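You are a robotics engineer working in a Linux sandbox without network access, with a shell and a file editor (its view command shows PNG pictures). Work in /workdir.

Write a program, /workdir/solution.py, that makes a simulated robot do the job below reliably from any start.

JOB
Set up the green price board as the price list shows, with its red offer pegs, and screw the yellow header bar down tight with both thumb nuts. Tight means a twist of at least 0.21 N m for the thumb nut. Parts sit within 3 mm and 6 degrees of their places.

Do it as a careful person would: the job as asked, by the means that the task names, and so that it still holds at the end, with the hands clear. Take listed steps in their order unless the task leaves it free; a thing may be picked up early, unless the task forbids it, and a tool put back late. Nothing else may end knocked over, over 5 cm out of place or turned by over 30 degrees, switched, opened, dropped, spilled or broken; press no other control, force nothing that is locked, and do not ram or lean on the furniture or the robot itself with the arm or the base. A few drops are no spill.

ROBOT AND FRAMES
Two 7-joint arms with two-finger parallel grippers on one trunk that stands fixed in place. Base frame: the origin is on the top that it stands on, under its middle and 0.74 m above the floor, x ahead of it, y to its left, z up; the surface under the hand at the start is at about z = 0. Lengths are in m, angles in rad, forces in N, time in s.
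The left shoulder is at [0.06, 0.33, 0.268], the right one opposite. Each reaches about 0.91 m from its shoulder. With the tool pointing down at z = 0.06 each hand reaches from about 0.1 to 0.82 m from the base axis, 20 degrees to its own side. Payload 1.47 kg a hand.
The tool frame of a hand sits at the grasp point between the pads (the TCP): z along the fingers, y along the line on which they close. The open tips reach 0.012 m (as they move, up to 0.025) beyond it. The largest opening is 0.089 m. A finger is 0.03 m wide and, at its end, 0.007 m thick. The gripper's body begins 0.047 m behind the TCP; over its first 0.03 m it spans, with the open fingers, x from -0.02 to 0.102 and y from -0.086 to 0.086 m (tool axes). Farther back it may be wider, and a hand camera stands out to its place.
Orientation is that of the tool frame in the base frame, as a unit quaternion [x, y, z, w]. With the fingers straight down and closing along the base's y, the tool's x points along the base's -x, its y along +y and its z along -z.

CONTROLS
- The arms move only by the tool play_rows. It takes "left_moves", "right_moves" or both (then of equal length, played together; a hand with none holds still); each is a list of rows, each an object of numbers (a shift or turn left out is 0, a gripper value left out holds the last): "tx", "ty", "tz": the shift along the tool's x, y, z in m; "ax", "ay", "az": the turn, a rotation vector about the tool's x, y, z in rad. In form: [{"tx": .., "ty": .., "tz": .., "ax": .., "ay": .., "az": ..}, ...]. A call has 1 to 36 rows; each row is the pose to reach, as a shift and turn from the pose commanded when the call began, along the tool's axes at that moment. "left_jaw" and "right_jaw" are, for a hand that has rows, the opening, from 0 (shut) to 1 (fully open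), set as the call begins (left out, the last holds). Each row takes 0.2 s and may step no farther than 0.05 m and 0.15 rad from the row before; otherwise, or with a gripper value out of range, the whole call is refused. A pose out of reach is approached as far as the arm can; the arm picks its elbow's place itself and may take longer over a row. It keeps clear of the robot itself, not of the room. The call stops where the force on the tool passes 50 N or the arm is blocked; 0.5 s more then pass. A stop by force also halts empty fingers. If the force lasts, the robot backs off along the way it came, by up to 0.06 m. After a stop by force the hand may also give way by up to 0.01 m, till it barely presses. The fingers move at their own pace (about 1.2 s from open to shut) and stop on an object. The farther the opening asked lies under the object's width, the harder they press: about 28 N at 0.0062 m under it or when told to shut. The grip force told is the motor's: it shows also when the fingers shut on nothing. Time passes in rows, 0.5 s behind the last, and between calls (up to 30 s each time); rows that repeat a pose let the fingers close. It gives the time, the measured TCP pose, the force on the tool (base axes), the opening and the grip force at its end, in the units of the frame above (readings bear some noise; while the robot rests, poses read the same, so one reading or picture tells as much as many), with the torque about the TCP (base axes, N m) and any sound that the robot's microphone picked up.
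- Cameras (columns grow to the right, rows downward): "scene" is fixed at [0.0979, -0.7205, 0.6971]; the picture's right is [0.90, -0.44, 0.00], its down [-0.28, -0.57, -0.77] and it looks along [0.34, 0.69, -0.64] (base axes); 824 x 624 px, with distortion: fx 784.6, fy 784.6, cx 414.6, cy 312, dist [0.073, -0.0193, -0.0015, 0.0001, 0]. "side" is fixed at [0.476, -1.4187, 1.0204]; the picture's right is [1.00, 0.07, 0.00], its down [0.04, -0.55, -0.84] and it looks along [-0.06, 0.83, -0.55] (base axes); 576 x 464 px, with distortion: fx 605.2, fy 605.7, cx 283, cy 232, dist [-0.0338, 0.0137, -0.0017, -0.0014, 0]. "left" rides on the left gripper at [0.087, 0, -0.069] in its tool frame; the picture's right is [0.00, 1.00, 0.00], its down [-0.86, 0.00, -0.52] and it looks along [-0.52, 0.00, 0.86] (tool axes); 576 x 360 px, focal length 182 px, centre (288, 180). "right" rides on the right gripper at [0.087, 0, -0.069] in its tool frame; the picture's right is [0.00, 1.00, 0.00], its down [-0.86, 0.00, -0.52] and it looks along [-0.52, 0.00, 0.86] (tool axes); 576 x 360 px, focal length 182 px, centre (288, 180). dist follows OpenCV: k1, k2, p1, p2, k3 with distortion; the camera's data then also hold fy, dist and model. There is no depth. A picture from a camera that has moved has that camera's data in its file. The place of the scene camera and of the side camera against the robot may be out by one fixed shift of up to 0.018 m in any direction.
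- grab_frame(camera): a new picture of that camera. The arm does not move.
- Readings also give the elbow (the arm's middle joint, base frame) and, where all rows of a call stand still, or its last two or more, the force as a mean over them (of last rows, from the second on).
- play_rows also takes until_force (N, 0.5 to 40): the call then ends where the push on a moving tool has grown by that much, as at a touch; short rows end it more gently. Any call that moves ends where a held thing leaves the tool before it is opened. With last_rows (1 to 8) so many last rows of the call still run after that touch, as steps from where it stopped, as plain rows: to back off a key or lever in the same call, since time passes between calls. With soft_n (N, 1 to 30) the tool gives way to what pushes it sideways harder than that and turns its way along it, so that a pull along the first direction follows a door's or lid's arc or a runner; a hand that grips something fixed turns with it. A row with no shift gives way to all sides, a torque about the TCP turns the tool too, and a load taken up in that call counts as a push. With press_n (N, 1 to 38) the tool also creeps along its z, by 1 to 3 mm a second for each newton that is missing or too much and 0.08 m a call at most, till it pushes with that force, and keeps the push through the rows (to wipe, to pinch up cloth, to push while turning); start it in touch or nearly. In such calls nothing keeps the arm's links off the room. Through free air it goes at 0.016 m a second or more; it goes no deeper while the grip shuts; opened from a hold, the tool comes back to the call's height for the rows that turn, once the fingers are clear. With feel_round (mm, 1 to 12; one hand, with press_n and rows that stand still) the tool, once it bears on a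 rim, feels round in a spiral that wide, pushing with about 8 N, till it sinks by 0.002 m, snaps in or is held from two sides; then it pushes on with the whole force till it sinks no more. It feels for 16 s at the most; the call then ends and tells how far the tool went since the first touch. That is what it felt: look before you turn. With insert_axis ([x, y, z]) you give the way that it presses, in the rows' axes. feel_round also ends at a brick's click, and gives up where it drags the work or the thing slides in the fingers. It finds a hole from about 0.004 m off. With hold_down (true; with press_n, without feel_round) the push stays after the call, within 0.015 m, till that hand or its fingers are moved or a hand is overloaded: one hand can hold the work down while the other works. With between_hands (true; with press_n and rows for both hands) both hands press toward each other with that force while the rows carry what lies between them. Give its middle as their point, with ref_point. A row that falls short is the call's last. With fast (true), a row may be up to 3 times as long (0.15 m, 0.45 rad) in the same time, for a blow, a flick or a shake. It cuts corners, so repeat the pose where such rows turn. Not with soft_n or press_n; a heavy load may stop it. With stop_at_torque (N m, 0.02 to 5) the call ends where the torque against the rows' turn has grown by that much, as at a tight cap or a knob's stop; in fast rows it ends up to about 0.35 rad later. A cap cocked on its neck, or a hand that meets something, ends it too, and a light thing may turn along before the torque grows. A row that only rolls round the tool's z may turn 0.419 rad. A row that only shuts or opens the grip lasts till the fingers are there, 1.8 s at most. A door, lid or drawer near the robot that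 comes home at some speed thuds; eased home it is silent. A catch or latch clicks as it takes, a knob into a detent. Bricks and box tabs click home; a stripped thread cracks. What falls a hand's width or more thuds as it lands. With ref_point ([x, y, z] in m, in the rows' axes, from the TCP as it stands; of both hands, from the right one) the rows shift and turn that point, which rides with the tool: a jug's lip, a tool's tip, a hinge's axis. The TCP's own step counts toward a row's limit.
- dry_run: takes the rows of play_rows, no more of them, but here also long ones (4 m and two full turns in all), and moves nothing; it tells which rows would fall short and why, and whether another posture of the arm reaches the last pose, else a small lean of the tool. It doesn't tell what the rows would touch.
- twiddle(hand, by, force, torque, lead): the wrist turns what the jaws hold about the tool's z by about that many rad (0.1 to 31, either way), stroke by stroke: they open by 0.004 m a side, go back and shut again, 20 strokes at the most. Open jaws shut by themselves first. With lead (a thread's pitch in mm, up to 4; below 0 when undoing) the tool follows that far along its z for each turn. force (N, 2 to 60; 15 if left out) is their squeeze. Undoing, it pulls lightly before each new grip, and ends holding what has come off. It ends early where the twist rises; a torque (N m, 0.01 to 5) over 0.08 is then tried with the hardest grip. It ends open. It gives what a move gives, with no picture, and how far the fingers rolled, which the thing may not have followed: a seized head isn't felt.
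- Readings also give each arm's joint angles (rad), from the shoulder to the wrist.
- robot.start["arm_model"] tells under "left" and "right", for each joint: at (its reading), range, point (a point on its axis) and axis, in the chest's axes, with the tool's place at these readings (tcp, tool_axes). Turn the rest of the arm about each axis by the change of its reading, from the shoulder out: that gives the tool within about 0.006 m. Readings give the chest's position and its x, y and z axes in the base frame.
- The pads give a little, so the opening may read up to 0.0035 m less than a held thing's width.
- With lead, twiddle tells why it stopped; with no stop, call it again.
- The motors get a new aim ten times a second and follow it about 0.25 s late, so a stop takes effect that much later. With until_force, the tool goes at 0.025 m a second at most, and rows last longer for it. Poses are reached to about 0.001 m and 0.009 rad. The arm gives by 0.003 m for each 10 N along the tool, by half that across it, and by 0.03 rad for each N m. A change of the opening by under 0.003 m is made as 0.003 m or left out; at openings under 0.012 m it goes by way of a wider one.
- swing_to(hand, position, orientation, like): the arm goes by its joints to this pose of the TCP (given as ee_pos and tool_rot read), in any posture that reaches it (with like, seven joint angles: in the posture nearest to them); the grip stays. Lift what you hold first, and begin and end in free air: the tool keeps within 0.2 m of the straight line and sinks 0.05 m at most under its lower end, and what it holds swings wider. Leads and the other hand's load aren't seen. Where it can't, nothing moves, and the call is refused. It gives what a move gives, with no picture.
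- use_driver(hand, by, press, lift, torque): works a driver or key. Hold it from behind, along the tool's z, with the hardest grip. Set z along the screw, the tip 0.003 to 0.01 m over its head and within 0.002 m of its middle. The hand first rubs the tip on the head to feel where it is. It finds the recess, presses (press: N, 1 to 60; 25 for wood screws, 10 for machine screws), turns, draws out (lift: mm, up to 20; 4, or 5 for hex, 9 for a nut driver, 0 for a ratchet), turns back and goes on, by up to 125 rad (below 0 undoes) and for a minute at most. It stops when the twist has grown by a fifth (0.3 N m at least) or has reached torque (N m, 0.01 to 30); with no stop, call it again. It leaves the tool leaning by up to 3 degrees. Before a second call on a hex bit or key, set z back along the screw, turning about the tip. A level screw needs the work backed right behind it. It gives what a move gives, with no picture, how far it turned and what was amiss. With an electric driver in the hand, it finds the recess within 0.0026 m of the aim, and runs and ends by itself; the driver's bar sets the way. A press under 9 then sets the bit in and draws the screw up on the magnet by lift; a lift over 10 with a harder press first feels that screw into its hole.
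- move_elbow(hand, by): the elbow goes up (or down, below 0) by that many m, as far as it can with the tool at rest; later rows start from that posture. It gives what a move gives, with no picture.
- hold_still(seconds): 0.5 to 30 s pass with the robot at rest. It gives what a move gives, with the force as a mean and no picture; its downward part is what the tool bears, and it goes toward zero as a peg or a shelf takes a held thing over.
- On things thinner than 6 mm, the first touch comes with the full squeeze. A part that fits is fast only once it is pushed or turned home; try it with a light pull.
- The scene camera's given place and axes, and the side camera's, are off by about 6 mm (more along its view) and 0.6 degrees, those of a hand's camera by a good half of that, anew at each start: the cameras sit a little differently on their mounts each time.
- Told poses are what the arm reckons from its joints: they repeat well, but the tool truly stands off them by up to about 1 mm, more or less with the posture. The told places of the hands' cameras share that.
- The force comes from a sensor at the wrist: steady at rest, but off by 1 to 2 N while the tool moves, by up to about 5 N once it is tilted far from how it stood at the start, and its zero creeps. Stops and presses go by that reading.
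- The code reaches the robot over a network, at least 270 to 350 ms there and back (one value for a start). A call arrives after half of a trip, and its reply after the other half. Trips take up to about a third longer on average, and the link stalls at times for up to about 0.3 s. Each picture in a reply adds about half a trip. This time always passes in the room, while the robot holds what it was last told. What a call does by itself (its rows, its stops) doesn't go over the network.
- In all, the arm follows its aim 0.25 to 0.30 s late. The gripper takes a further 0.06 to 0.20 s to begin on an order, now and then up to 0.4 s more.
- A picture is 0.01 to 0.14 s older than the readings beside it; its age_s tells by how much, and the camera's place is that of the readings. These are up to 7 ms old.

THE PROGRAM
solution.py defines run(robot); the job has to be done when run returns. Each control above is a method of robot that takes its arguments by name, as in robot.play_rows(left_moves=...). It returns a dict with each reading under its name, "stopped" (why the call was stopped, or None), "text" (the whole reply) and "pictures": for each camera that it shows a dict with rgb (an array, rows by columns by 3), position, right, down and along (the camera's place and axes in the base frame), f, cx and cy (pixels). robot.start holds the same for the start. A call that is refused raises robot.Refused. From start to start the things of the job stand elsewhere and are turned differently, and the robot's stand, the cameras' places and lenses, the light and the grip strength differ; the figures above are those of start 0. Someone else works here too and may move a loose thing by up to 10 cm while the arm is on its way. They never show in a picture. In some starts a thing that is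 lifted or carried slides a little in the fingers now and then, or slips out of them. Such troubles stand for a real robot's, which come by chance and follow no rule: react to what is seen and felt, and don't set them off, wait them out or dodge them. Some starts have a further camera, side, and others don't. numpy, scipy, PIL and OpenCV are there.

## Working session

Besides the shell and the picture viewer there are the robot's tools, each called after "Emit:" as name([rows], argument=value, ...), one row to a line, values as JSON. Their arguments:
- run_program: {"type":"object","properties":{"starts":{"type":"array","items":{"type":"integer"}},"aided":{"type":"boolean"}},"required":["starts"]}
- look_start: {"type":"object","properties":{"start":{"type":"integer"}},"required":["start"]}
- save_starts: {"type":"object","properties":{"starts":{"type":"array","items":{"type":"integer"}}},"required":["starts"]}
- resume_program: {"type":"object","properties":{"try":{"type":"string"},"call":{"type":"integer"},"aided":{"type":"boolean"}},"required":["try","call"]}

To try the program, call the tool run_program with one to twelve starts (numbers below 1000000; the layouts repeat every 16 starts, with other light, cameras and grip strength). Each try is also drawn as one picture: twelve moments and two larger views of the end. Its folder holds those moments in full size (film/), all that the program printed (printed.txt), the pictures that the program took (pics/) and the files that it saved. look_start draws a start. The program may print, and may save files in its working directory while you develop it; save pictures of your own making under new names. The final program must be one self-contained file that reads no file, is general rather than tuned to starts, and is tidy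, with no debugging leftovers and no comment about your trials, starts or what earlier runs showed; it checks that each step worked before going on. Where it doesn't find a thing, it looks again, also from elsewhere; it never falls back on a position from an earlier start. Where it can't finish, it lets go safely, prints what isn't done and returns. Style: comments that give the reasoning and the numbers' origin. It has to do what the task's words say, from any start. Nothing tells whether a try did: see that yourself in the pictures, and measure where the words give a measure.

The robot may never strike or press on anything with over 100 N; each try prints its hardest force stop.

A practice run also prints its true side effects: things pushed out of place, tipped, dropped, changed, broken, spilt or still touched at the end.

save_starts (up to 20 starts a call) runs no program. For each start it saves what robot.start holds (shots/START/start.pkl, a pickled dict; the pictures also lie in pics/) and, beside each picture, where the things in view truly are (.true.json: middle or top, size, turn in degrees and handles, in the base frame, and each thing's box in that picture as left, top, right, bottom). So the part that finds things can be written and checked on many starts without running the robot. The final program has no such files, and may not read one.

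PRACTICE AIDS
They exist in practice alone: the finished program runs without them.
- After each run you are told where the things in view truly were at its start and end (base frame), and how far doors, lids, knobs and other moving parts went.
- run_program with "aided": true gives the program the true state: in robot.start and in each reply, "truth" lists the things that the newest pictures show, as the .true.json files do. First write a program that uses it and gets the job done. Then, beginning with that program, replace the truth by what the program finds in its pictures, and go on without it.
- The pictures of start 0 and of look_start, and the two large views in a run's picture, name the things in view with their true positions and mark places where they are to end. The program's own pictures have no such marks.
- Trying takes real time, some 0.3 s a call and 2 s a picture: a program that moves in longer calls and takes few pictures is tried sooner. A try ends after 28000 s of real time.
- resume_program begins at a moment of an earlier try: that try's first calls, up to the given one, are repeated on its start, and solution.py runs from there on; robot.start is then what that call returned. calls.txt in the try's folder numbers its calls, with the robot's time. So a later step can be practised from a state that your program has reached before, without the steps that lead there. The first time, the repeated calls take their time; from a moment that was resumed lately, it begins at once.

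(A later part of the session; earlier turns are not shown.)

```bash
cd /workdir; cat src/10_geometry.py src/20_things.py src/50_arm.py src/60_room.py
```

```text
import itertools
from collections import namedtuple

import cv2
import numpy as np
from scipy import ndimage
from scipy.linalg import block_diag
from scipy.spatial.transform import Rotation

MM = 0.001
inv = np.linalg.inv


class Trouble(Exception):
    """A step did not work out."""


class BoardTrouble(Trouble):
    """The board, or what is on it, is not as it was last seen."""


class Blocked(Trouble):
    """An arm has met something on its way, or would."""


class Slipped(Trouble):
    """A part has left the fingers, at the pose that it bears."""

    def __init__(self, thing):
        super().__init__(f"the {thing.label} slipped out of the fingers")
        self.thing = thing


# --------------------------------------------------------------------------------------
# Poses are 4 x 4 matrices. A thing's own frame has its origin in the middle of its foot,
# x along the way its print reads, y toward the top of the print, and z up.
# --------------------------------------------------------------------------------------

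def frame(position=(0, 0, 0), turn=(0, 0, 0)):
    pose = np.eye(4)
    pose[:3, :3] = Rotation.from_rotvec(turn).as_matrix()
    pose[:3, 3] = position
    return pose


def from_axes(position, axes):
    return frame(position, Rotation.from_matrix(np.transpose(axes)).as_rotvec())


def flat(x, y, z=0.0, yaw=0.0):
    return frame((x, y, z), (0, 0, yaw))


def tool_pose(x, y, z, yaw, tilt=0.0):
    """Fingers down, the camera looking along yaw; tilt below 0 lifts its gaze."""
    return flat(x, y, z, yaw) @ np.diag([-1.0, 1, -1, 1]) @ frame(turn=(0, tilt, 0))


def lifted(pose, height):
    return frame((0, 0, height)) @ pose


def place(pose, points):
    return np.asarray(points) @ pose[:3, :3].T + pose[:3, 3]


def turn_of(pose):
    return Rotation.from_matrix(pose[..., :3, :3]).as_rotvec()


def yaw_of(pose):
    return np.arctan2(-pose[0, 1], pose[1, 1])


def wrap(angle):
    return (angle + np.pi) % (2 * np.pi) - np.pi


def length(vectors):
    return np.linalg.norm(vectors, axis=-1)


def unit(vectors):
    return vectors / np.maximum(length(vectors), 1e-12)[..., None]


def gap(a, b):
    """Distance and angle between two poses."""
    step = inv(a) @ b
    return length(step[:3, 3]), length(turn_of(step))


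def line(a, b, step=0.02):
    """Poses on the straight way from a to b, without a."""
    move = inv(a) @ b
    distance, angle = gap(a, b)
    count = int(max(distance / step, angle / 0.14)) + 1
    return np.array([a @ frame(move[:3, 3] * t, turn_of(move) * t)
                     for t in np.arange(1, count + 1) / count])


def grid(*axes):
    return np.stack(np.meshgrid(*axes, indexing="ij"), -1)


def box_corners(xs, ys, zs):
    return grid(xs, ys, zs).reshape(-1, 3)


# --------------------------------------------------------------------------------------
# The things of the job. Sizes come from fitting these shapes to close pictures of them.
# --------------------------------------------------------------------------------------

UP = np.array([0.0, 0.0, 1.0])


def oblong(x, y, z, width, depth):
    return np.array([(x + a * width / 2, y + b * depth / 2, z)
                     for a, b in ((-1, -1), (1, -1), (1, 1), (-1, 1))])


def circle(x, y, z, radius, count=24):
    angles = np.arange(count) * 2 * np.pi / count
    return np.stack([x + radius * np.cos(angles), y + radius * np.sin(angles), np.full(count, z)], 1)


def rim(corners, normal=UP):
    """Edges (start, end, normal on either side, smooth) of a figure on a level face."""
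    return [(a, b, normal, normal, False) for a, b in zip(corners, np.roll(corners, -1, 0))]


def prism(foot, top, smooth=False):
    """Edges of a prism; the upright ones of a smooth prism show only where it turns away."""
    lid = unit(np.cross(top[1] - top[0], top[2] - top[1]))
    sides = unit(np.cross(np.roll(foot, -1, 0) - foot, UP))
    edges = []
    for i in range(len(foot)):
        edges += [(top[i - 1], top[i], lid, sides[i - 1], False),
                  (foot[i - 1], foot[i], -UP, sides[i - 1], False),
                  (foot[i], top[i], sides[i - 1], sides[i], smooth)]
    return edges


class Shape:
    """A size in mm, and points spread along the edges that a picture can show."""

    def __init__(self, size, edges, spacing=2.0):
        self.size, self.edges = np.array(size) * MM, edges
        rows = []
        for a, b, one, other, smooth in edges:
            count = max(1, int(length(b - a) / spacing))
            rows += [np.r_[(a + t * (b - a)) * MM, unit(b - a), one, other, smooth]
                     for t in (np.arange(count) + 1) / (count + 1)]
        self.points, self.along, self.one, self.other, smooth = np.split(np.array(rows), [3, 6, 9, 12], 1)
        self.smooth = smooth[:, 0] > 0
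        self.middle = UP * self.size[2] / 2

    def showing(self, eye, silhouette=False):
        one, other = (((eye - self.points) * normal).sum(1) > 0 for normal in (self.one, self.other))
        return np.where(self.smooth | silhouette, one != other, one | other)


class Knob(Shape):
    """A round head on a thinner stem, which the head hides from above."""

    def __init__(self, width, top_width, height, stem_width, stem_height, marks=()):
        self.radius, self.neck = width / 2 * MM, stem_height * MM
        head = prism(circle(0, 0, stem_height, width / 2), circle(0, 0, height, top_width / 2), True)
        stem = prism(*(circle(0, 0, z, stem_width / 2, 12) for z in (0, stem_height)), True)
        super().__init__((width, width, height), head + stem[1::3] + stem[2::3] + list(marks))

    def showing(self, eye, silhouette=False):
        rays, below = eye - self.points, self.neck - self.points[:, 2]
        crossing = self.points + rays * (below / np.maximum(rays[:, 2], 1e-6))[:, None]
        return super().showing(eye, silhouette) & ((below < 1e-6) | (length(crossing[:, :2]) > self.radius))


def wedge(width):
    foot = oblong(0, 0, 0, width, 30)
    return Shape((width, 30, 32), prism(foot, foot + np.outer([20, 20, 32, 32], UP)))


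ROWS, NAME_X, DIGIT_X, PEG_X = (22, -30, -82), -62, (-12, 19, 50), 83
STUDS = ((-80, 87), (80, 87))
BOARD_TOP, POCKET_FLOOR, STUD_TOP = 18 * MM, 11 * MM, 45 * MM
POCKETS = [oblong(x, y, 18, width, depth) for y in ROWS for x, width, depth in
           [(NAME_X, 57.3, 31.2), (PEG_X, 13, 13)] + [(x, 27.3, 31.2) for x in DIGIT_X]]
BOARD = Shape((200, 218, 18), prism(oblong(0, 0, 0, 200, 218), oblong(0, 0, 18, 200, 218))
              + sum(map(rim, POCKETS), []), spacing=4)
STUD = Shape((8, 8, 27), prism(circle(0, 0, 10, 4), circle(0, 0, 26, 4), True))
NUMBER, NAME = wedge(26), wedge(56)
PEG = Knob(18.7, 18, 24, 11.2, 8)
NUT = Knob(27.4, 27.4, 16, 15.4, 4.6, rim(circle(0, 0, 16, 4.2, 12)) + rim(circle(0, 0, 0, 4.2, 12), -UP))
BAR = Shape((196, 30, 12), prism(oblong(0, 0, 0, 196, 30), oblong(0, 0, 12, 196, 30))
            + sum((rim(circle(x, 0, 12, 4.6, 16)) + rim(circle(x, 0, 0, 4.6, 16), -UP) for x, _ in STUDS), []), spacing=3)

# The upper faces alone: all that shows of a part among others on the board.
LIDS = {shape: Shape(shape.size / MM, [edge for edge in shape.edges if edge[2][2] > 0.9])
        for shape in (NUMBER, NAME, PEG, NUT, BAR)}

SLOPE = frame((0, 0, 26 * MM), (np.arctan2(12, 30), 0, 0))  # a block's printed face


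def rests(shape):
    """The ways in which a part can lie on the table, upright first."""
    quarter = np.pi / 2
    if isinstance(shape, Knob):
        turns = [(0, 0, 0), (0, 2 * quarter, 0), (0, quarter, 0)]
    elif shape is BAR:
        turns = [(0, 0, 0), (2 * quarter, 0, 0), (quarter, 0, 0)]
    else:
        turns = [(0, 0, 0), (2 * quarter - turn_of(SLOPE)[0], 0, 0), *circle(0, 0, 0, quarter, 4)]
    for turn in turns:
        points = place(frame(turn=turn), shape.points)
        yield frame(-np.r_[(points.min(0) + points.max(0))[:2] / 2, points[:, 2].min()], turn)


# The price list leans back by 30 degrees. On its sheet, x runs to the right from the middle
# and y up from the foot; the picture of the board has three rows of tiles and a header.
LEAN = frame(turn=(np.radians(60), 0, 0))
LIST_ROWS, LIST_NAME_X, LIST_DIGIT_X, LIST_PEG_X = (161, 101.8, 42.6), -142, (-85.2, -50, -14.8), 22.5
LIST_PANEL, LIST_HEADER = oblong(-71.5, 135.5, 0, 227, 247), oblong(-71.5, 232.5, 0, 220, 35)
LIST_TILES = [oblong(x, y, 0, width, 41.5) for y in LIST_ROWS for x, width in
              [(LIST_NAME_X, 64)] + [(x, 31.3) for x in LIST_DIGIT_X]]
SHEET = Shape((420, 302, 4), sum(map(rim, LIST_TILES + [LIST_PANEL]), []), spacing=6)

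# The list stands on a plate 0.2 m deep at the table's far edge, and behind that is the wall.
WALL_BEHIND_LIST = 0.21

# A box that takes up room: the pose of its middle, and half its size.
Box = namedtuple("Box", "pose half")


class Thing:
    """A part; score tells how well it matched a picture, and seen_from how far off that was taken."""

    def __init__(self, label, shape, pose, score=0.0, seen_from=0.0):
        self.label, self.shape, self.pose, self.score, self.seen_from = label, shape, pose, score, seen_from

    def box(self):
        return Box(self.pose @ frame(self.shape.middle), self.shape.size / 2)

    def middle(self):
        return self.box().pose[:3, 3]

    def carried(self, pose):
        """The same part, in the frame in which its own frame has that pose."""
        return Thing(self.label, self.shape, pose @ self.pose)

    def stands(self):
        """Upright on the table, as all parts are at the start."""
        return self.pose[2, 2] > 0.99 and abs(self.pose[2, 3]) < 3 * MM

    def overlaps(self, other):
        return min(distance_to(self.box(), other.middle()), distance_to(other.box(), self.middle())) < 6 * MM


def sheet_box(sheet):
    return Box(sheet @ frame((0, SHEET.size[1] / 2, -SHEET.size[2] / 2)), SHEET.size / 2)


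def distance_to(box, points):
    """Distance of points from a box; below 0 inside it."""
    beyond = np.abs(place(inv(box.pose), points)) - box.half
    return length(np.maximum(beyond, 0)) + np.minimum(beyond.max(-1), 0)


def hull_of(box, margin=0.0):
    return place(box.pose, box_corners(*np.outer(box.half + margin, (-1, 1))))


# --------------------------------------------------------------------------------------
# The hand, in the tool's frame, as measured in pictures taken by the other hand
# --------------------------------------------------------------------------------------

FULL_OPENING = 0.089


def tip_reach(opening):
    """The fingers swing on 55 mm links: their tips reach 25 mm beyond the TCP, and 12 mm when open."""
    return np.sqrt(0.055 ** 2 - (opening / 2 - 0.009) ** 2) - 0.0299


def finger_boxes(opening):
    """Tip, shank and knuckle of both fingers, each as its ranges in x, y and z."""
    tip, pad = tip_reach(opening), opening / 2
    parts = [(0.015, 0.0, 0.007, 0.0, 0.009), (0.015, 0.0, 0.013, 0.009, 0.045),
             (0.013, 0.0, 0.033, 0.045, 0.066), (0.008, 0.0, 0.052, 0.066, 0.095)]
    return [((-x, x), (side * (pad + inner), side * (pad + outer)), (tip - low, tip - high))
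            for side in (-1, 1) for x, inner, outer, low, high in parts]


def hand_points(opening):
    """Points on the fingers, the body, the camera and the box opposite to it."""
    points = []
    for index, (xs, ys, zs) in enumerate(finger_boxes(opening)):
        across, up = ((11, 2), (11, 4), (3, 2), (2, 3))[index % 4]
        points.append(box_corners(np.linspace(*xs, across), ys, np.linspace(*zs, up)))
    points += [box_corners((-0.02, 0.02), (-0.04, 0, 0.04), [-0.047]),
               box_corners((-0.034, 0.034), (-0.052, 0, 0.052), (-0.062, -0.11)),
               box_corners((0.074, 0.09), (-0.014, 0.014), [-0.06]),
               box_corners([0.106], (-0.014, 0.014), (-0.075, -0.1)),
               box_corners([-0.06], (-0.017, 0.017), (-0.08, -0.13))]
    return np.vstack(points)


# --------------------------------------------------------------------------------------
# The arms
# --------------------------------------------------------------------------------------

class Arm:
    """One arm: its kinematics, the room that it takes up, and its moves."""

    def __init__(self, robot, side):
        self.robot, self.side, self.reading = robot, side, robot.start
        model = robot.start["arm_model"][side]
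        chest = from_axes(robot.start["chest position"], robot.start["chest axes"])
        self.zero, self.limits = np.array(model["at"]), np.array(model["range"])
        self.points = place(chest, model["point"])
        self.axes = unit(np.array(model["axis"]) @ chest[:3, :3].T)
        self.tool = chest @ from_axes(model["tcp"], model["tool_axes"])
        self.base = self.points[0, :2]
        self.sign = np.sign(self.base[1])
        self.aim = self.measured()
        self.resting = self.joints()  # its posture while the other arm works
        self.held = None              # the part between its fingers, in the tool's frame
        self.least_opening = 0.0      # below this, the fingers have lost that part
        self.trail = []               # the ways that it has come since it last rested
        camera = robot.start["pictures"][side]
        self.mount = inv(self.aim) @ from_axes(camera["position"], [camera[way] for way in ("right", "down", "along")])

    def read(self, name):
        return self.reading[f"{self.side}_{name}"]

    def measured(self):
        return frame(self.read("ee_pos"), Rotation.from_quat(self.read("tool_rot")).as_rotvec())

    def joints(self):
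        return np.array(self.read("joint angles"))

    def forward(self, angles):
        """Tool poses, joint points and joint axes for rows of joint angles."""
        moved = np.tile(np.eye(4), (len(angles), 1, 1))
        points, axes = [], []
        for point, axis, angle in zip(self.points, self.axes, (angles - self.zero).T):
            points.append(moved[:, :3, :3] @ point + moved[:, :3, 3])
            axes.append(moved[:, :3, :3] @ axis)
            joint = np.tile(np.eye(4), (len(angles), 1, 1))
            joint[:, :3, :3] = Rotation.from_rotvec(angle[:, None] * axis).as_matrix()
            joint[:, :3, 3] = point - joint[:, :3, :3] @ point
            moved = moved @ joint
        return moved @ self.tool, np.stack(points, 1), np.stack(axes, 1)

    def roll_sense(self):
        """1 if a roll about the tool's z winds the last joint up, else -1."""
        return np.sign(self.axes[6] @ self.tool[:3, 2])

    def bearing(self, poses):
        offset = poses[..., :2, 3] - self.base
        return np.arctan2(offset[..., 1], offset[..., 0])

    def inverse(self, poses):
        """Joint angles with the elbow right above the arm's line, and their room to the limits."""
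        angles = np.tile([0.0, 0.1, 0.0, 2.1, 0.0, 1.0, 0.0], (len(poses), 1))
        angles[:, 0] = self.axes[0, 2] * wrap(self.bearing(poses)
                                              - self.bearing(self.forward(angles[:1])[0]))
        tools, _, axes = self.forward(angles)
        roll = np.arctan2(-poses[:, 0, 1], poses[:, 1, 1]) - np.arctan2(-tools[:, 0, 1], tools[:, 1, 1])
< truncated lines 369-441 >
...that end at goal, and keep track of the pose that is then commanded."""
        if opening is not None:
            options[f"{self.side}_jaw"] = min(1.0, opening / FULL_OPENING)
        try:
            self.reading = self.robot.play_rows(**{f"{self.side}_moves": rows}, **options)
        except self.robot.Refused as refusal:
            raise Trouble(f"a move was refused: {refusal}")
        # The tool goes in steps of about 1 mm and 0.009 rad, so a smaller miss is half chance;
        # a larger one means that the commanded pose itself is no longer the goal.
        miss = inv(goal) @ self.measured()
        shift, turn = miss[:3, 3], turn_of(miss)
        self.aim = goal @ frame(np.where(np.abs(shift) > MM, shift, shift / 2),
                                np.where(np.abs(turn) > 0.009, turn, turn / 2))
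        if self.reading["stopped"] and "force on the tool changed" not in self.reading["stopped"]: log("  stopped", self.reading["stopped"][:150])  #DBG
        if self.held and (self.read("opening") < self.least_opening or "left the tool" in str(self.reading["stopped"])):
            fallen, self.held = self.held.carried(self.measured()), None
            raise Slipped(fallen)
        return length(shift) < 4 * MM and length(turn) < 0.04

    def follow(self, poses, **options):
        """Go through the poses and settle; False where the tool was stopped or fell short."""
        poses = np.concatenate([poses, poses[-1:]])
        for part in np.array_split(poses, -(-len(poses) // 20)):
            if not self.play(self.rows(part), part[-1], **options) or self.reading["stopped"]:
                return False
        return True

    def move(self, goal, step=0.02, **options):
        return self.follow(line(self.aim, goal, step), **options)

    def stay(self, rows=1, **options):
        return self.play([{"tx": 0.0}] * rows, self.aim, **options)

    def roll(self, angle, step=0.4, **options):
        """Turn about the tool's own z; rows that do nothing else may be 0.419 rad long."""
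        count = int(abs(angle) / step) + 1
        for part in np.array_split(np.full(count, angle / count), -(-count // 36)):
            rows = [{"az": float(turn)} for turn in part.cumsum()]
            self.play(rows, self.aim @ flat(0, 0, 0, part.sum()), **options)
            if self.reading["stopped"]:
                return False
        return True

    def set_opening(self, opening):
        self.stay(opening=opening)
        return self.read("opening")

    def look(self):
        picture = self.robot.grab_frame(camera=self.side)["pictures"][self.side]
        return View(picture, self.measured(), self.read("opening"), self.mount)

    def can_follow(self, poses):
        """Ask the robot itself, which knows its own body, whether it reaches all the poses."""
        picked = poses[np.linspace(0, len(poses) - 1, min(len(poses), 20)).round().astype(int)]
        try:
            reply = self.robot.dry_run(**{f"{self.side}_moves": self.rows(picked)})
        except self.robot.Refused:
            return False
        if "fall short" in reply["text"]: log("  dry run", reply["text"][:300])  #DBG
        return "fall short" not in reply["text"]

    def raise_elbow(self):
        """The collision model has the elbow right above the arm's line, its highest place."""
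        nominal = self.forward(self.inverse(self.aim[None])[0])[1][0, 3]
        astray = length(nominal - self.forward(self.joints()[None])[1][0, 3]) > 0.04
        if astray:
            self.reading = self.robot.move_elbow(hand=self.side, by=0.3)
        return astray


# --------------------------------------------------------------------------------------
# What stands where, and which moves keep clear of it
# --------------------------------------------------------------------------------------

# The trunk's post, its plate and its mast, each as the two ends of an axis and a radius.
TRUNK = [((0, 0, 0), (0, 0, 0.06), 0.045), ((-0.09, 0, 0.105), (0.05, 0, 0.105), 0.03),
         ((0, 0, 0.11), (-0.13, 0, 0.7), 0.03)]


def distance_to_rod(a, b, radius, points):
    a, b = np.array(a), np.array(b)
    along = np.clip((points - a) @ (b - a) / ((b - a) @ (b - a)), 0, 1)
    return length(points - a - along[..., None] * (b - a)) - radius


class Room:
    """The price list, the board, the parts, and a map of how high anything else may stand."""

    CELL = 0.012

    def __init__(self, arms):
        self.arms, self.sheet, self.board = arms, None, None
        # Dry runs show that the robot keeps its hands 83 mm off the axis of an arm's foot.
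        self.rods = TRUNK + [((*arm.base, 0), (*arm.base, top), radius)
                             for arm in arms for top, radius in ((0.27, 0.052), (0.06, 0.084))]
        self.loose = []    # parts that lie about, in the base frame
        self.mounted = []  # parts that are in place, in the board's frame
        self.lost = []     # parts that are no longer where they were, at their last known poses
        self.bumps = []    # boxes round places where something unseen was felt
        self.voxels = grid(np.arange(-0.1, 0.95, self.CELL), np.arange(-0.85, 0.85, self.CELL),
                           np.arange(0.045, 0.3, 0.025))
        self.free = np.zeros(self.voxels.shape[:3], bool)
        self.heights = np.zeros(self.voxels.shape[:2])
        self.bare = np.zeros(self.voxels.shape[:2], bool)

    def parts(self):
        """All known parts and the studs, in the base frame."""
        studs = [Thing("stud", STUD, flat(x * MM, y * MM, BOARD_TOP)) for x, y in STUDS]
        return self.loose + [each.carried(self.board) for each in studs + self.mounted]

    def board_box(self):
        return Thing("board", BOARD, self.board).box()

    def blockers(self):
        """What may hide the table and the parts that stand on it."""
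        return [sheet_box(self.sheet)] + [each.box() for each in self.parts() if not each.stands()]

    def mask_for(self, view, thing):
        """The pixels in which nothing that is nearer to the camera hides a thing."""
        distance = length(thing.middle() - view.eye) - 0.01
        nearer = [each.box() for each in self.parts() if length(each.middle() - view.eye) < distance]
        return view.open_pixels([sheet_box(self.sheet)] + nearer)

    def lookup(self, chart, points):
        cells = np.round((points[..., :2] - self.voxels[0, 0, 0, :2]) / self.CELL).astype(int)
        cells = np.clip(cells, 0, np.array(chart.shape) - 1)
        return chart[cells[..., 0], cells[..., 1]]

    def height_at(self, points):
        return self.lookup(self.heights, points)

    def table_tint(self, view):
        """The table's colour, as it is round the board and where it was seen bare."""
        rings = place(self.board, np.vstack([circle(0, 0, 0, radius, 60) for radius in (0.16, 0.2, 0.25)]))
        points = np.vstack([rings, self.voxels[self.bare, 0][::7] * (1, 1, 0)])
        points = points[view.sample(view.open_pixels([sheet_box(self.sheet), self.board_box()]), points, 0) > 0]
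        return np.median(view.sample(view.tint, points), 0) if len(points) > 30 else np.full(2, 99.0)

    def carve(self, view):
        """Air is free wherever a picture shows bare table, or the board, behind it."""
        mask = view.open_pixels([sheet_box(self.sheet)])
        # The table's tint varies by about 0.1 under shadows and glare; white and grey lie 0.2 off.
        tints = cv2.GaussianBlur(view.tint, (0, 0), 0.9) - self.table_tint(view)
        bare = np.uint8((np.abs(tints) < (0.12, 0.16)).all(2))
        floor = self.voxels[:, :, 0] * (1, 1, 0)
        self.bare |= (view.sample(bare * mask, floor, 0) > 0) & (length(floor - view.eye) < 0.45)
        view.paint(bare, hull_of(self.board_box()))
        bare = cv2.erode(bare * mask, np.ones((4, 4), np.uint8))
        self.free |= (view.sample(bare, self.voxels, 0) > 0) & (self.voxels[..., 2] < view.eye[2] - 0.02)
        # Things stand on the table, so each column is taken up to its lowest free level.
        lowest = self.free.argmax(2)
        heights = np.where(self.free.any(2), self.voxels[0, 0, lowest, 2] * (lowest > 0), 0.29)
        self.heights = ndimage.maximum_filter(heights, 3)

    def confirm(self, views, thing):
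        """Fit a loose part where it is thought to be; False only if the pictures show it gone."""
        masks = [self.mask_for(view, thing) for view in views]
        freedom = freedom_of(thing.shape) if abs(thing.pose[2, 2]) > 0.99 else ON_TABLE
        found = fit(views, masks, thing.shape, thing.pose, freedom, (3, 2, 1.2))
        distance = min(length(thing.middle() - view.eye) for view in views)
        if found.count > 30 and found.support > 0.65 and distance < thing.seen_from:
            thing.pose, thing.seen_from = found.pose, distance
        if found.count > 30 and found.support < 0.65: log("  confirm", thing.label, "%.2f" % found.support, found.count, xyz(thing.pose))  #DBG
        # On bare table, grain and shadows match up to half of the edges. A fallen part's pose is less sure.
        return found.count < 30 or found.support > (0.6 if thing.stands() else 0.45)

    def note(self, view):
        """Bring the loose parts up to date with a picture."""
        self.carve(view)
        mask = view.open_pixels(self.blockers())
        seen = [thing for thing in self.loose if length(thing.middle() - view.eye) < 0.45
                and view.sample(mask, thing.middle(), 0) and thing.stands()]
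        found = find_parts(view, seen, self.blockers(), self.board_box())
        for old in list(self.loose):
            distance = length(old.middle() - view.eye)
            same = [new for new in found if new.overlaps(old)] or [
                new for new in found if new.label == old.label and gap(old.pose, new.pose)[0] < 0.03
                and not any(new.overlaps(other) for other in self.loose)]
            if same and (not old.stands() or old.seen_from < 0.8 * distance and gap(old.pose, same[0].pose)[0] < 8 * MM):
                found = [new for new in found if new not in same]
            elif same and same[0].label == old.label:
                old.pose, old.seen_from = same[0].pose, distance
                found.remove(same[0])
            elif same:
                self.loose.remove(old)
            elif distance < 0.22 and not self.confirm([view], old):
                self.loose.remove(old)
                self.lost.append(old)
        self.loose += found

    def room_at(self, points):
        """How far the table is bare round points on it."""
        rooms = [self.lookup(ndimage.distance_transform_edt(self.bare) * self.CELL, points),
                 distance_to(sheet_box(self.sheet), points) - 0.05]
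        return np.min(rooms + [distance_to(box, points) for box in self.boxes() + self.bumps], 0)

    def free_spots(self):
        """Places on the table with 4.5 cm of nothing round them, those between the arms first."""
        spots = self.voxels[self.bare, 0] * (1, 1, 0)
        spots = spots[self.room_at(spots) > 0.045]
        while len(spots):
            best = spots[length(spots - (0.33, 0, 0)).argmin()]
            yield best
            spots = spots[length(spots - best) > 0.1]

    def boxes(self, ignore=None):
        return [self.board_box()] + [thing.box() for thing in self.parts() if thing is not ignore]

    def clearance(self, points, boxes=(), radii=0.0):
        """How far points, or balls, keep off the robot's stand, the table, the list, the wall and some boxes."""
        rooms = [distance_to_rod(*rod, points) for rod in self.rods] + [points[..., 2] - MM]
        if self.sheet is not None:
            rooms += [distance_to(sheet_box(self.sheet), points) - 2 * MM,
                      self.sheet[0, 3] + WALL_BEHIND_LIST - points[..., 0]]
        low = points[points[..., 2] < 0.1]
        return min([(np.min(rooms, 0) - radii).min()] + [distance_to(box, low).min(initial=1) - MM for box in boxes])

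    def judge(self, arm, poses, opening, held=None, ignore=None):
        """Room to spare (below 0: not to be done) and the share of the hand that may meet clutter."""
        angles, spare = arm.inverse(poses)
        if spare.min() < 0.02:
            return -1.0, 1.0
        points = hand_points(opening)
        if held is not None:
            points = np.vstack([points, place(held.pose, held.shape.points[::4])])
        hand = points @ poses[:, :3, :3].transpose(0, 2, 1) + poses[:, None, :3, 3]
        balls, radii = arm.balls(angles)
        other, = (each for each in self.arms if each is not arm)
        far, far_radii = other.balls(other.resting[None])
        between = (length(balls[:, :, None] - far) - radii[:, None] - far_radii).min() - 0.03
        # The first six balls are the shoulder, the upper arm and the elbow.
        spots = np.concatenate([hand, balls[:, 6:]], 1)
        sizes = np.r_[np.zeros(len(points)), radii[6:]]
        room = self.clearance(spots, () if self.board is None else self.boxes(ignore), sizes)
        crowded = self.height_at(spots) > spots[..., 2] - sizes
        return min(room, between), crowded.mean(1).max()

    def routes(self, arm, goal):
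        """Ways to a goal, the shorter first: straight, or by way of higher and freer poses."""
        def stops(pose):
            x, y = arm.base + 0.3 * unit(pose[:2, 3] - arm.base)
            return [[]] + [[lifted(pose, z - pose[2, 3])] for z in (0.17, 0.25, 0.34) if z > pose[2, 3] + 0.02] \
                + [[tool_pose(x, y, z, yaw_of(pose))] for z in (0.2, 0.34)]

        ways = [[arm.aim] + first + last + [goal] for first in stops(arm.aim) for last in stops(goal)]
        for way in sorted(ways, key=lambda poses: sum(gap(a, b)[0] + 0.01 for a, b in zip(poses, poses[1:]))):
            rolls = np.r_[arm.joints()[6], arm.inverse(np.array(way[1:]))[0][:, 6]]
            yield np.vstack([arm.sweep(a, roll, b) for a, roll, b in zip(way, rolls, way[1:])])

    def clear_routes(self, arm, goal, opening):
        """The ways to a goal that touch nothing known: the roomy and uncrowded ones first."""
        room_there, allowed = self.judge(arm, goal[None], opening, arm.held)
        if room_there < 0:
            return
        # The way out of a tight place can be no better than that place.
        room_here, crowding = self.judge(arm, arm.aim[None], opening, arm.held)
        least, allowed = (min(0, room_here), max(allowed, crowding)) if room_here > -1 else (0, allowed)
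        others = []
        for poses in self.routes(arm, goal):
            room, crowding = self.judge(arm, poses[min(1, len(poses) - 1):], opening, arm.held)
            if room >= max(least, min(5 * MM, room_here, room_there) - 0.5 * MM) and crowding <= allowed:
                yield poses
            elif room >= least:
                others.append((crowding - room, poses))
        yield from (poses for _, poses in sorted(others, key=lambda each: each[0]))
```

```bash
cd /workdir; sed -n 85,145p src/50_arm.py; cat src/70_hands.py
```

```text
    def balls(self, angles):
        """Balls (centres, radii) round the upper arm, forearm, wrist and gripper body.

        The motor housings stand out to one side of the shoulder and the elbow; both sides
        are covered, since the two arms are not built as mirror images.
        """
        tools, points, axes = self.forward(angles)
        shoulder, elbow, wrist, flange = points[:, 0], points[:, 3], points[:, 4], points[:, 6]
        down = tools[:, :3, 2]
        centres = [shoulder + side * 0.07 * axes[:, 1] for side in (-1, 1)]
        centres += [shoulder + t * (elbow - shoulder) for t in (0.35, 0.65)]
        centres += [elbow + side * 0.06 * axes[:, 3] for side in (-1, 1)]
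        centres += [elbow + t * (wrist - elbow) for t in (0.25, 0.5, 0.75)]
        centres += [wrist + side * 0.04 * axes[:, 5] for side in (-1, 1)]
        centres += [flange + reach * down for reach in (-0.097, -0.05, 0.0, 0.04)]
        radii = [0.055] * 2 + [0.07] * 2 + [0.055] * 2 + [0.075, 0.06, 0.05] + [0.048] * 2 + [0.05] * 4
        return np.stack(centres, 1), np.array(radii)

    def sweep(self, start, roll, goal):
        """Poses from start to goal, round the arm's own column, turning the way the wrist can.

        roll is the last joint's angle at the start.
        """
        ends = []
        for pose in (start, goal):
            yaw = yaw_of(pose)
            ends.append([length(pose[:2, 3] - self.base), self.bearing(pose), pose[2, 3], yaw,
                         *turn_of(inv(tool_pose(0, 0, 0, yaw)) @ pose)])
        first, change = np.array(ends[0]), np.diff(ends, axis=0)[0]
        angles, _ = self.inverse(goal[None])
        rough = change[1] + np.sign(self.forward(angles)[2][0, 6, 2]) * (angles[0, 6] - roll)
        change[3] = rough + wrap(change[3] - rough)
        way = length([change[0], change[1] * max(ends[0][0], ends[1][0]), change[2]])
        count = int(max(way / 0.035, (abs(change[3]) + length(change[4:])) / 0.14)) + 1
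        poses = []
        for t in np.arange(1, count + 1) / count:
            radius, bearing, z, yaw, *lean = first + t * change
            x, y = self.base + radius * np.array([np.cos(bearing), np.sin(bearing)])
            poses.append(tool_pose(x, y, z, yaw) @ frame(turn=lean))
        return np.array(poses)

    def rows(self, poses):
        steps = inv(self.aim) @ poses
        turns = turn_of(steps)
        # Past half a turn a rotation vector flips, and the robot would go the other way round.
        for before, turn in zip(turns, turns[1:]):
            if length(turn - before) > np.pi:
                turn -= 2 * np.pi * unit(turn)
        return [dict(zip(("tx", "ty", "tz", "ax", "ay", "az"), map(float, row)))
                for row in np.hstack([steps[:, :3, 3], turns])]

    def play(self, rows, goal, opening=None, **options):
        """Play rows that end at goal, and keep track of the pose that is then commanded."""
        if opening is not None:
            options[f"{self.side}_jaw"] = min(1.0, opening / FULL_OPENING)
        try:
            self.reading = self.robot.play_rows(**{f"{self.side}_moves": rows}, **options)
        except self.robot.Refused as refusal:
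            raise Trouble(f"a move was refused: {refusal}")
        # The tool goes in steps of about 1 mm and 0.009 rad, so a smaller miss is half chance;
        # a larger one means that the commanded pose itself is no longer the goal.


# --------------------------------------------------------------------------------------
# Grips
# --------------------------------------------------------------------------------------

# pose is the tool's in the part's frame; flaw counts against it when grips are compared.
Grip = namedtuple("Grip", "pose width flaw")

HOVER = 0.065  # lifts a held part's foot 2 cm above the studs and all that is on the board
SPARE = 0.008  # the fingers come down this much wider than a part, and let go by as much
LEEWAY = 0.001  # a plan keeps this much room at least, which a closer look may use up
MOST_DROP = 0.005  # leaning fingers may reach lower than the part, which is then let go this high at most

# The twists (N m) to try for, one after the other. The first has a wide margin over the 0.21 that
# are asked for, but a weak grip slips over the nut's corners from about 0.25 on.
TWISTS = (0.30, 0.27, 0.24, 0.22)


def behind_tips(width):
    """From the fingertips back to the TCP."""
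    return frame((0, 0, -tip_reach(width)))


def placing_grips(shape):
    """Upright grips that fit between the rows, the fingertips 3 mm above the board at the end."""
    tips, width = {PEG: 9.5, NUT: 5.0, BAR: 3.2}.get(shape, 10.2) * MM, shape.size[1]
    yaws = (0, np.pi) if shape in LETTERING else np.arange(12) * np.pi / 6
    return [Grip(tool_pose(0, 0, tips, yaw) @ behind_tips(width), width, 0) for yaw in yaws]


def rolled(shape, rest, pose):
    """A way to rest, in which a round part is turned about its axis till a tool pose is on top."""
    return rest if shape in LETTERING else rest @ flat(0, 0, 0, -np.arctan2(pose[1, 2], pose[0, 2]))


def shifting_grips(thing, rest, room):
    """Grips, leaning ones too, that suit both the way a part lies and the way it is to rest."""
    shape, boxes = thing.shape, [box for box in room.boxes(thing) if distance_to(box, thing.middle()) < 0.16]
    # Heights on the part's axis, for fingers from above and from below, and how far (mm) past
    # them the fingertips may go. A round head is squeezed out unless 4 mm of its axis are gripped.
    if shape is BAR:
        cores, depths, steps = [6 * MM] * 2, (4, 2, 0), 2
    elif shape in LETTERING:
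        cores, depths, steps = [13 * MM] * 2, (4, 1, -2, -5, -8), 4
    else:
        cores, depths, steps = (shape.size[2] - 4 * MM, shape.neck + 4 * MM), (6, 4, 2, 1, 0), 12
    # The bar can be gripped across only, but anywhere along it; and to get a finger in between
    # it and the price list, the hand has to lean sideways.
    alongs, leans = ((0, -0.035, 0.035, -0.065, 0.065, -0.09, 0.09), (0, -0.12, 0.12)) if shape is BAR else ([0], [0])
    for along, yaw, tilt, lean in itertools.product(alongs, np.arange(steps) * 2 * np.pi / steps,
                                                    np.arange(24) * np.pi / 12, leans):
        centred = tool_pose(along, 0, cores[int(np.cos(tilt) < 0)], yaw, tilt)
        width = np.abs(centred[:2, 1]) @ shape.size[:2] if shape in LETTERING else shape.size[0]
        resting = rolled(shape, rest, centred)
        slants = np.array([thing.pose[2, :3], resting[2, :3]]) @ centred[:3, :3]
        if (np.abs(slants[:, 1]) < (0.75, 0.05)).all() and slants[:, 2].max() < -0.4:
            hand = np.vstack([hand_points(width), hand_points(width + SPARE)])
            grips = []
            for x, depth in itertools.product(range(-10, 11, 2), depths):
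                pose = frame(centred[:3, 3], (lean, 0, 0)) @ frame(turn=turn_of(centred))
                pose = pose @ frame((x * MM, 0, depth * MM)) @ behind_tips(width)
                drop = max(0, 1.5 * MM - place(resting @ pose, hand)[:, 2].min())
                flaw = 0.1 * abs(x) + 0.2 * (depths[0] - depth) + drop / MM + 30 * abs(along) + 15 * abs(lean)
                if drop < MOST_DROP and place(thing.pose @ pose, hand)[:, 2].min() > 2 * MM:
                    grips.append(Grip(pose, width, flaw))
            yield from itertools.islice((grip for grip in sorted(grips, key=lambda each: each.flaw)
                                         if room.clearance(place(thing.pose @ grip.pose, hand), boxes) > 0.5 * MM), 1)


def off_table(pose, width):
    """A pose at which to let go, raised a little if the fingers would else touch the table."""
    return lifted(pose, np.clip(1.5 * MM - place(pose, hand_points(width))[:, 2].min(), 0, MOST_DROP))


def clear_of(pose):
    """The pose from which the tool comes to a grasp: back along the fingers, and HOVER higher."""
    back = pose @ frame((0, 0, -0.04))
    return lifted(back, pose[2, 3] + HOVER - back[2, 3])


# --------------------------------------------------------------------------------------
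# Looking, picking up, putting in and screwing down
# --------------------------------------------------------------------------------------

class Hands:
    """The two arms at work in the room, one at a time."""

    def __init__(self, robot):
        self.arms = [Arm(robot, "left"), Arm(robot, "right")]
        self.room = Room(self.arms)
        self.active = None

    def use(self, arm):
        if self.active not in (arm, None):
            self.park(self.active)
        self.active = arm

    def park(self, arm):
        """High up beside its own shoulder, where it is out of the other arm's way."""
        while not any(self.go(arm, tool_pose(x, arm.sign * 0.5, 0.35, -arm.sign * np.pi / 4)) for x in (0.23, 0.28)):
            if not arm.trail:
                raise Trouble(f"the {arm.side} arm found no way out")
            way = arm.trail.pop()[::-1]
            arm.follow(np.vstack([line(arm.aim, way[0]), way]))
        arm.resting, arm.trail, self.active = arm.joints(), [], None

    def go(self, arm, goal, opening=None):
        """Travel through free air. False if there is no way."""
        if opening is not None and opening < arm.read("opening") - 0.01:
            arm.set_opening(opening)
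        span = max(opening or 0, arm.read("opening"))
        poses = next(filter(arm.can_follow, itertools.islice(self.room.clear_routes(arm, goal, span), 5)), None)
        if poses is None:
            log("  no route", arm.side, xyz(arm.aim), xyz(goal))  #DBG
            return False
        # Where the pictures have not shown the air to be free, the hand feels its way.
        crowded = [self.room.judge(arm, pose[None], span, arm.held)[1] > 0 for pose in poses]
        if any(crowded): log("  crowded", sum(crowded), len(crowded))  #DBG
        for wary, stretch in itertools.groupby(zip(crowded, poses), key=lambda each: each[0]):
            way = np.array([arm.aim] + [pose for _, pose in stretch])
            if not arm.follow(way[1:], opening=opening, **{"until_force": 10} if wary else {}):
                arm.follow(way[:length(way[:, :3, 3] - arm.aim[:3, 3]).argmin() + 1][::-1])
                raise Blocked(f"the {arm.side} arm did not get through")
            arm.trail.append(way)
        if arm.raise_elbow():
            arm.move(goal)
        return True

    def look(self, arm):
        view = arm.look()
        keep(self, arm, view)  #DBG
        return view

    def look_from(self, arm, poses):
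        """A picture from the first of the poses that is in the clear; or None."""
        for pose in poses:
            room, crowding = self.room.judge(arm, pose[None], FULL_OPENING)
            if room > 0.008 and crowding == 0:
                self.use(arm)
                if self.go(arm, pose, FULL_OPENING):
                    return self.look(arm)

    def arms_for(self, point):
        """Both arms, the one first that has a point nearer to the middle of its reach."""
        return sorted(self.arms, key=lambda arm: abs(length(arm.base - point[:2]) - 0.4) - 0.1 * (arm is self.active))

    def look_round(self, point, arms=None):
        """Pictures of a point from up to six sides, about 30 degrees off the vertical."""
        views = {}
        for arm in arms or self.arms_for(point):
            for k in (k for k in range(6) if not views.get(k)):
                bearing = k * np.pi / 3
                x, y, _ = point + 0.09 * np.array([np.cos(bearing), np.sin(bearing), 0])
                views[k] = self.look_from(arm, [tool_pose(x, y, z, bearing + turn) for z in ((0.13, 0.17)[k % 2], 0.22)
                                                for turn in (np.pi / 2, -np.pi / 2, np.pi)])
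            if sum(map(bool, views.values())) >= 4:
                break
        return list(filter(None, views.values()))

    def refit_board(self, views, held=None):
        """The board slides under a few newtons, so it is measured anew before each use."""
        room = self.room
        blockers = room.blockers() + [thing.box() for thing in room.loose + [held] if thing]
        masks = [view.open_pixels(blockers) for view in views]
        for reaches in ((3, 2, 1.2), (20, 12, 8, 5, 3, 2, 1.2)):
            found = fit(views, masks, BOARD, room.board, ON_TABLE, reaches)
            if found.count < 25 and len(views) == 1:
                return  # too little of it shows to know better
            # With its posture, the arm's reckoning of the camera is out by a mm or two and 0.006 rad.
            # The board is level, so where it seems not to be, the camera is put right.
            seemings = [fit([view], [mask], BOARD, found.pose, (MM,) * 3 + (0.005,) * 3, (2, 1.2))
                        for view, mask in zip(views, masks)]
            log("  board", xyz(inv(room.board) @ found.pose), "%.2f" % found.support, found.count, ["%.2f" % each.support for each in seemings])  #DBG
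            if sum(each.count * (each.support - 0.65) for each in seemings) > 0:
                room.board = found.pose
                for view, seeming in zip(views, seemings):
                    view.seat(inv(view.tool) @ room.board @ inv(seeming.pose) @ view.camera)
                return
        raise BoardTrouble("the board is not where it was")

    def close_on(self, arm, grasp, width):
        """Come down to a grasp and shut the fingers; if they find no such width, back off again."""
        found = arm.move(grasp, until_force=8) and arm.set_opening(0)
        log("  grip", found, xyz(inv(grasp) @ arm.measured()))  #DBG
        # The pads give by up to 3.5 mm.
        if -3.5 * MM < found - width < 2 * MM:
            return True
        arm.set_opening(max(width, found) + SPARE)
        arm.move(clear_of(grasp))
        return False

    def pick(self, arm, thing, grip):
        """Take a part that has just been seen from above, and lift it."""
        grasp = thing.pose @ grip.pose
        way = line(clear_of(grasp), grasp)
        if self.room.judge(arm, way, grip.width + SPARE, ignore=thing)[0] < -LEEWAY or not arm.can_follow(way):
            raise Blocked(f"the fingers do not fit round the {thing.label}")
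        arm.move(way[0])
        self.room.loose.remove(thing)
        if not self.close_on(arm, grasp, grip.width):
            self.room.lost.append(thing)
            raise Trouble(f"the fingers did not close on the {thing.label}")
        # The pads centre the part between them and square it up, but leave the rest as it was.
        held = inv(grip.pose)
        held[[0, 2], 3] = (inv(arm.measured()) @ thing.pose)[[0, 2], 3]
        arm.held, arm.least_opening = Thing(thing.label, thing.shape, held), arm.read("opening") - 6 * MM
        arm.move(clear_of(grasp))

    def measure_hold(self, arm, view):
        """Find the part between the pads, where it may have slid or swung."""
        held, tips = arm.held.carried(view.tool), view.tool @ inv(behind_tips(view.opening))
        # The camera looks between the fingers, so they hide nothing of what they hold.
        masks = [view.open_pixels()]
        view.paint(masks[0], hull_of(held.box(), 10 * MM))

        def best_fit(shifts, slides, swings, freedom):
            starts = [tips @ frame((x, 0, z), (0, swing, 0)) @ inv(tips) @ held.pose
                      for x, z, swing in box_corners(shifts, slides, swings)]
            best = max((fit([view], masks, held.shape, pose, freedom, (4, 3, 2, 1.2), axes=view.tool[:3, :3])
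                        for pose in starts), key=lambda each: each.support)
            if len(shifts) > 1:
                # Judged by its size alone, a part shows 1 % farther from the camera than it is.
                best.pose[:3, 3] += 0.01 * (view.eye - best.pose[:3, 3])
            return best

        # One picture tells depth and tilt poorly, so a slide or a swing is believed only if it is
        # plain, or if the part would else have had to move sideways. A knob's outline fits many
        # poses; but it is held on its axis, so all it can do is slide straight down.
        found = fit([view], masks, held.shape, held.pose, freedom_of(held.shape), (3, 2, 1.2))
        doubt = 0.08 if gap(found.pose, held.pose)[0] < 1.5 * MM else -0.1
        if isinstance(held.shape, Knob):
            slid = swung = best_fit([0], (0, 0.003, 0.006), [0], (1e-6, 0.001, 0.01) + FIXED[3:])
        else:
            slid, swung = (best_fit((-0.005, 0, 0.005), (0, 0.005, 0.01), swings, (0.01, 0.001, 0.01, 0.003, give, 0.01))
                           for swings, give in (([0], 0.01), ((-0.3, -0.15, 0.15, 0.3), 0.2)))
        log("  in hand", *[x for f in (found, slid, swung) for x in ((inv(view.tool) @ f.pose - arm.held.pose)[:3, 3] * 1000, "%.1f" % ((turn_of(f.pose @ inv(held.pose)) @ view.tool[:3, :3])[1] * 57.3), "%.2f |" % f.support)])  #DBG
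        slide = held.pose[2, 3] - slid.pose[2, 3]
        if swung.support > max(found.support, slid.support) + 0.15 and swung.pose[:3, 2] @ held.pose[:3, 2] < np.cos(0.05):
            log("  SWUNG")  #DBG
            found = swung
        elif slid.support > found.support + doubt and (1.2 * MM < slide < 7.5 * MM or found.support < 0.5):
            log("  SLID")  #DBG
            found = slid
        if found.support < 0.5:
            raise Trouble(f"the {held.label} is not in the hand as it should be")
        arm.held.pose = inv(view.tool) @ found.pose

    def hover(self, arm, spot):
        """Bring the held part above a spot on the board; returns the tool's pose that puts it there."""
        def goal():
            return self.room.board @ spot @ inv(arm.held.pose)

        if not self.go(arm, lifted(goal(), HOVER + 0.005 - spot[2, 3])):
            raise Trouble(f"there is no way to the place of the {arm.held.label}")
        view = self.look(arm)
        self.refit_board([view], arm.held.carried(view.tool))
        self.measure_hold(arm, view)
        if self.room.judge(arm, lifted(goal(), MM)[None], view.opening)[0] < -LEEWAY:
            raise Trouble(f"the fingers do not fit at the place of the {arm.held.label}")
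        # Seen aslant, the pockets' rims show 0.6 mm nearer to the camera than the parts feel them.
        return goal() @ frame((-0.6 * MM, 0, 0))

    def lower(self, arm, goal, margin):
        """Go down until something is touched, slowly from a margin above the goal on."""
        above = lifted(goal, margin)
        arm.follow(np.vstack([line(arm.aim, above), line(above, lifted(goal, -2 * MM), 3 * MM)]), until_force=4)

    def insert(self, arm, slot, spot):
        """Put the held part into its slot, and feel that it is all the way down."""
        rim = slot.entry - spot[2, 3]
        for _ in range(3):
            goal = self.hover(arm, spot)
            self.lower(arm, goal, rim + 6 * MM)
            arm.stay(5, press_n=6)
            log("  press", xyz(inv(goal) @ arm.measured()), np.array(arm.read("force")) @ goal[:3, :3])  #DBG
            for feel in (2, 3, None):
                height = arm.measured()[2, 3] - goal[2, 3]
                if height < slot.slack:
                    return
                if height > rim + 5 * MM:
                    raise BoardTrouble(f"something is in the way of the {slot.label}")
                if feel:
                    arm.stay(2, press_n=8, feel_round=feel)
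                    log("  feel", xyz(inv(goal) @ arm.measured()), np.array(arm.read("force")) @ goal[:3, :3])  #DBG
            arm.move(lifted(arm.aim, rim + 0.02 - height))
        raise BoardTrouble(f"the {slot.label} does not go into its place")

    def let_go(self, arm):
        arm.held = None
        arm.set_opening(arm.read("opening") + SPARE)
        arm.move(clear_of(arm.aim))

    def set_down(self, arm, pose, anyhow=False):
        """Stand or lay the held part on the table. False if there is no way there."""
        goal = off_table(pose @ inv(arm.held.pose), arm.read("opening"))
        if not self.go(arm, clear_of(goal)):
            return False
        self.lower(arm, goal, 0.012)
        log("  set down", xyz(inv(goal) @ arm.measured()))  #DBG
        # An early touch means that something stands there, or that the part is not held as thought.
        thing = Thing(arm.held.label, arm.held.shape, squared(arm.held.shape, pose), seen_from=1.0)
        early = arm.measured()[2, 3] - goal[2, 3] > 6 * MM
        if early and not anyhow:
            self.room.bumps.append(Box(thing.box().pose, thing.box().half + 0.02))
            arm.move(clear_of(goal))
            return False
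        (self.room.lost if early else self.room.loose).append(thing)
        self.let_go(arm)
        return True

    def stroke_range(self, arm):
        """How far the tool can roll from where it is, back (below 0) and forth."""
        ends = []
        for way in (-0.15, 0.15):
            poses = np.array([arm.aim @ flat(0, 0, 0, way * k) for k in range(1, 22)])
            count = next((k for k, pose in enumerate(poses)
                          if self.room.judge(arm, pose[None], NUT.size[0] + SPARE)[0] < 0
                          or abs(arm.joints()[6] + arm.roll_sense() * way * (k + 1)) > 2.8), len(poses))
            while count and not arm.can_follow(poses[:count]):
                count = max(0, count - 3)
            ends.append(way * count)
        return ends

    def screw_down(self, arm):
        """Turn the nut between the open fingers down its stud, stroke by stroke, and tighten it."""
        home = arm.aim
        back, forth = self.stroke_range(arm)
        log("  strokes", back, forth)  #DBG
        if forth - back < 1.2:
            raise Trouble("there is no room to turn the nut")

        def regrip():
            """Wind back and grip anew; returns the sensor's reading of no twist."""
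            arm.set_opening(NUT.size[0] + SPARE)
            arm.roll(-((yaw_of(home) - yaw_of(arm.aim) - back + 0.3) % (2 * np.pi) - 0.3))
            arm.move(tool_pose(*home[:3, 3], yaw_of(arm.aim)))
            zero = arm.read("ft_torque")[2]
            if abs(arm.set_opening(0) - NUT.size[0]) > 4 * MM:
                raise Trouble("the nut is not between the fingers")
            return zero

        def twist_up_to(wanted):
            """Turn by small steps over two of the nut's twelve corners; returns the greatest twist."""
            zero, most = regrip(), 0
            twists = []  #DBG
            for _ in range(30):
                arm.roll(0.04)
                most = max(most, arm.read("ft_torque")[2] - zero)
                twists.append(round(arm.read("ft_torque")[2] - zero, 2))  #DBG
                if most >= wanted:
                    break
            log("  tight" if most >= wanted else "  not tight", wanted, twists, xyz(arm.measured()))  #DBG
            return most

        # The nut has 7.5 mm to go, six turns of the usual 1.25 mm thread. The hand follows it with
        # a light push, and turns slowly because a stop takes effect 0.25 s late.
        wanted = list(TWISTS)
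        for _ in range(int(9 * 2 * np.pi / (forth - back)) + 2 + len(TWISTS)):
            regrip()
            free = arm.roll(forth - back, 0.12, press_n=2, stop_at_torque=0.12)
            log("  stroke", xyz(arm.measured()), arm.read("ft_torque"), arm.read("opening"), arm.read("finger_force"))  #DBG
            twist = 0 if free else twist_up_to(wanted[0])
            if twist >= wanted[0]:
                return
            if twist > 0.18:
                wanted = wanted[1:] or wanted
        raise Trouble("the nut does not come tight")
```

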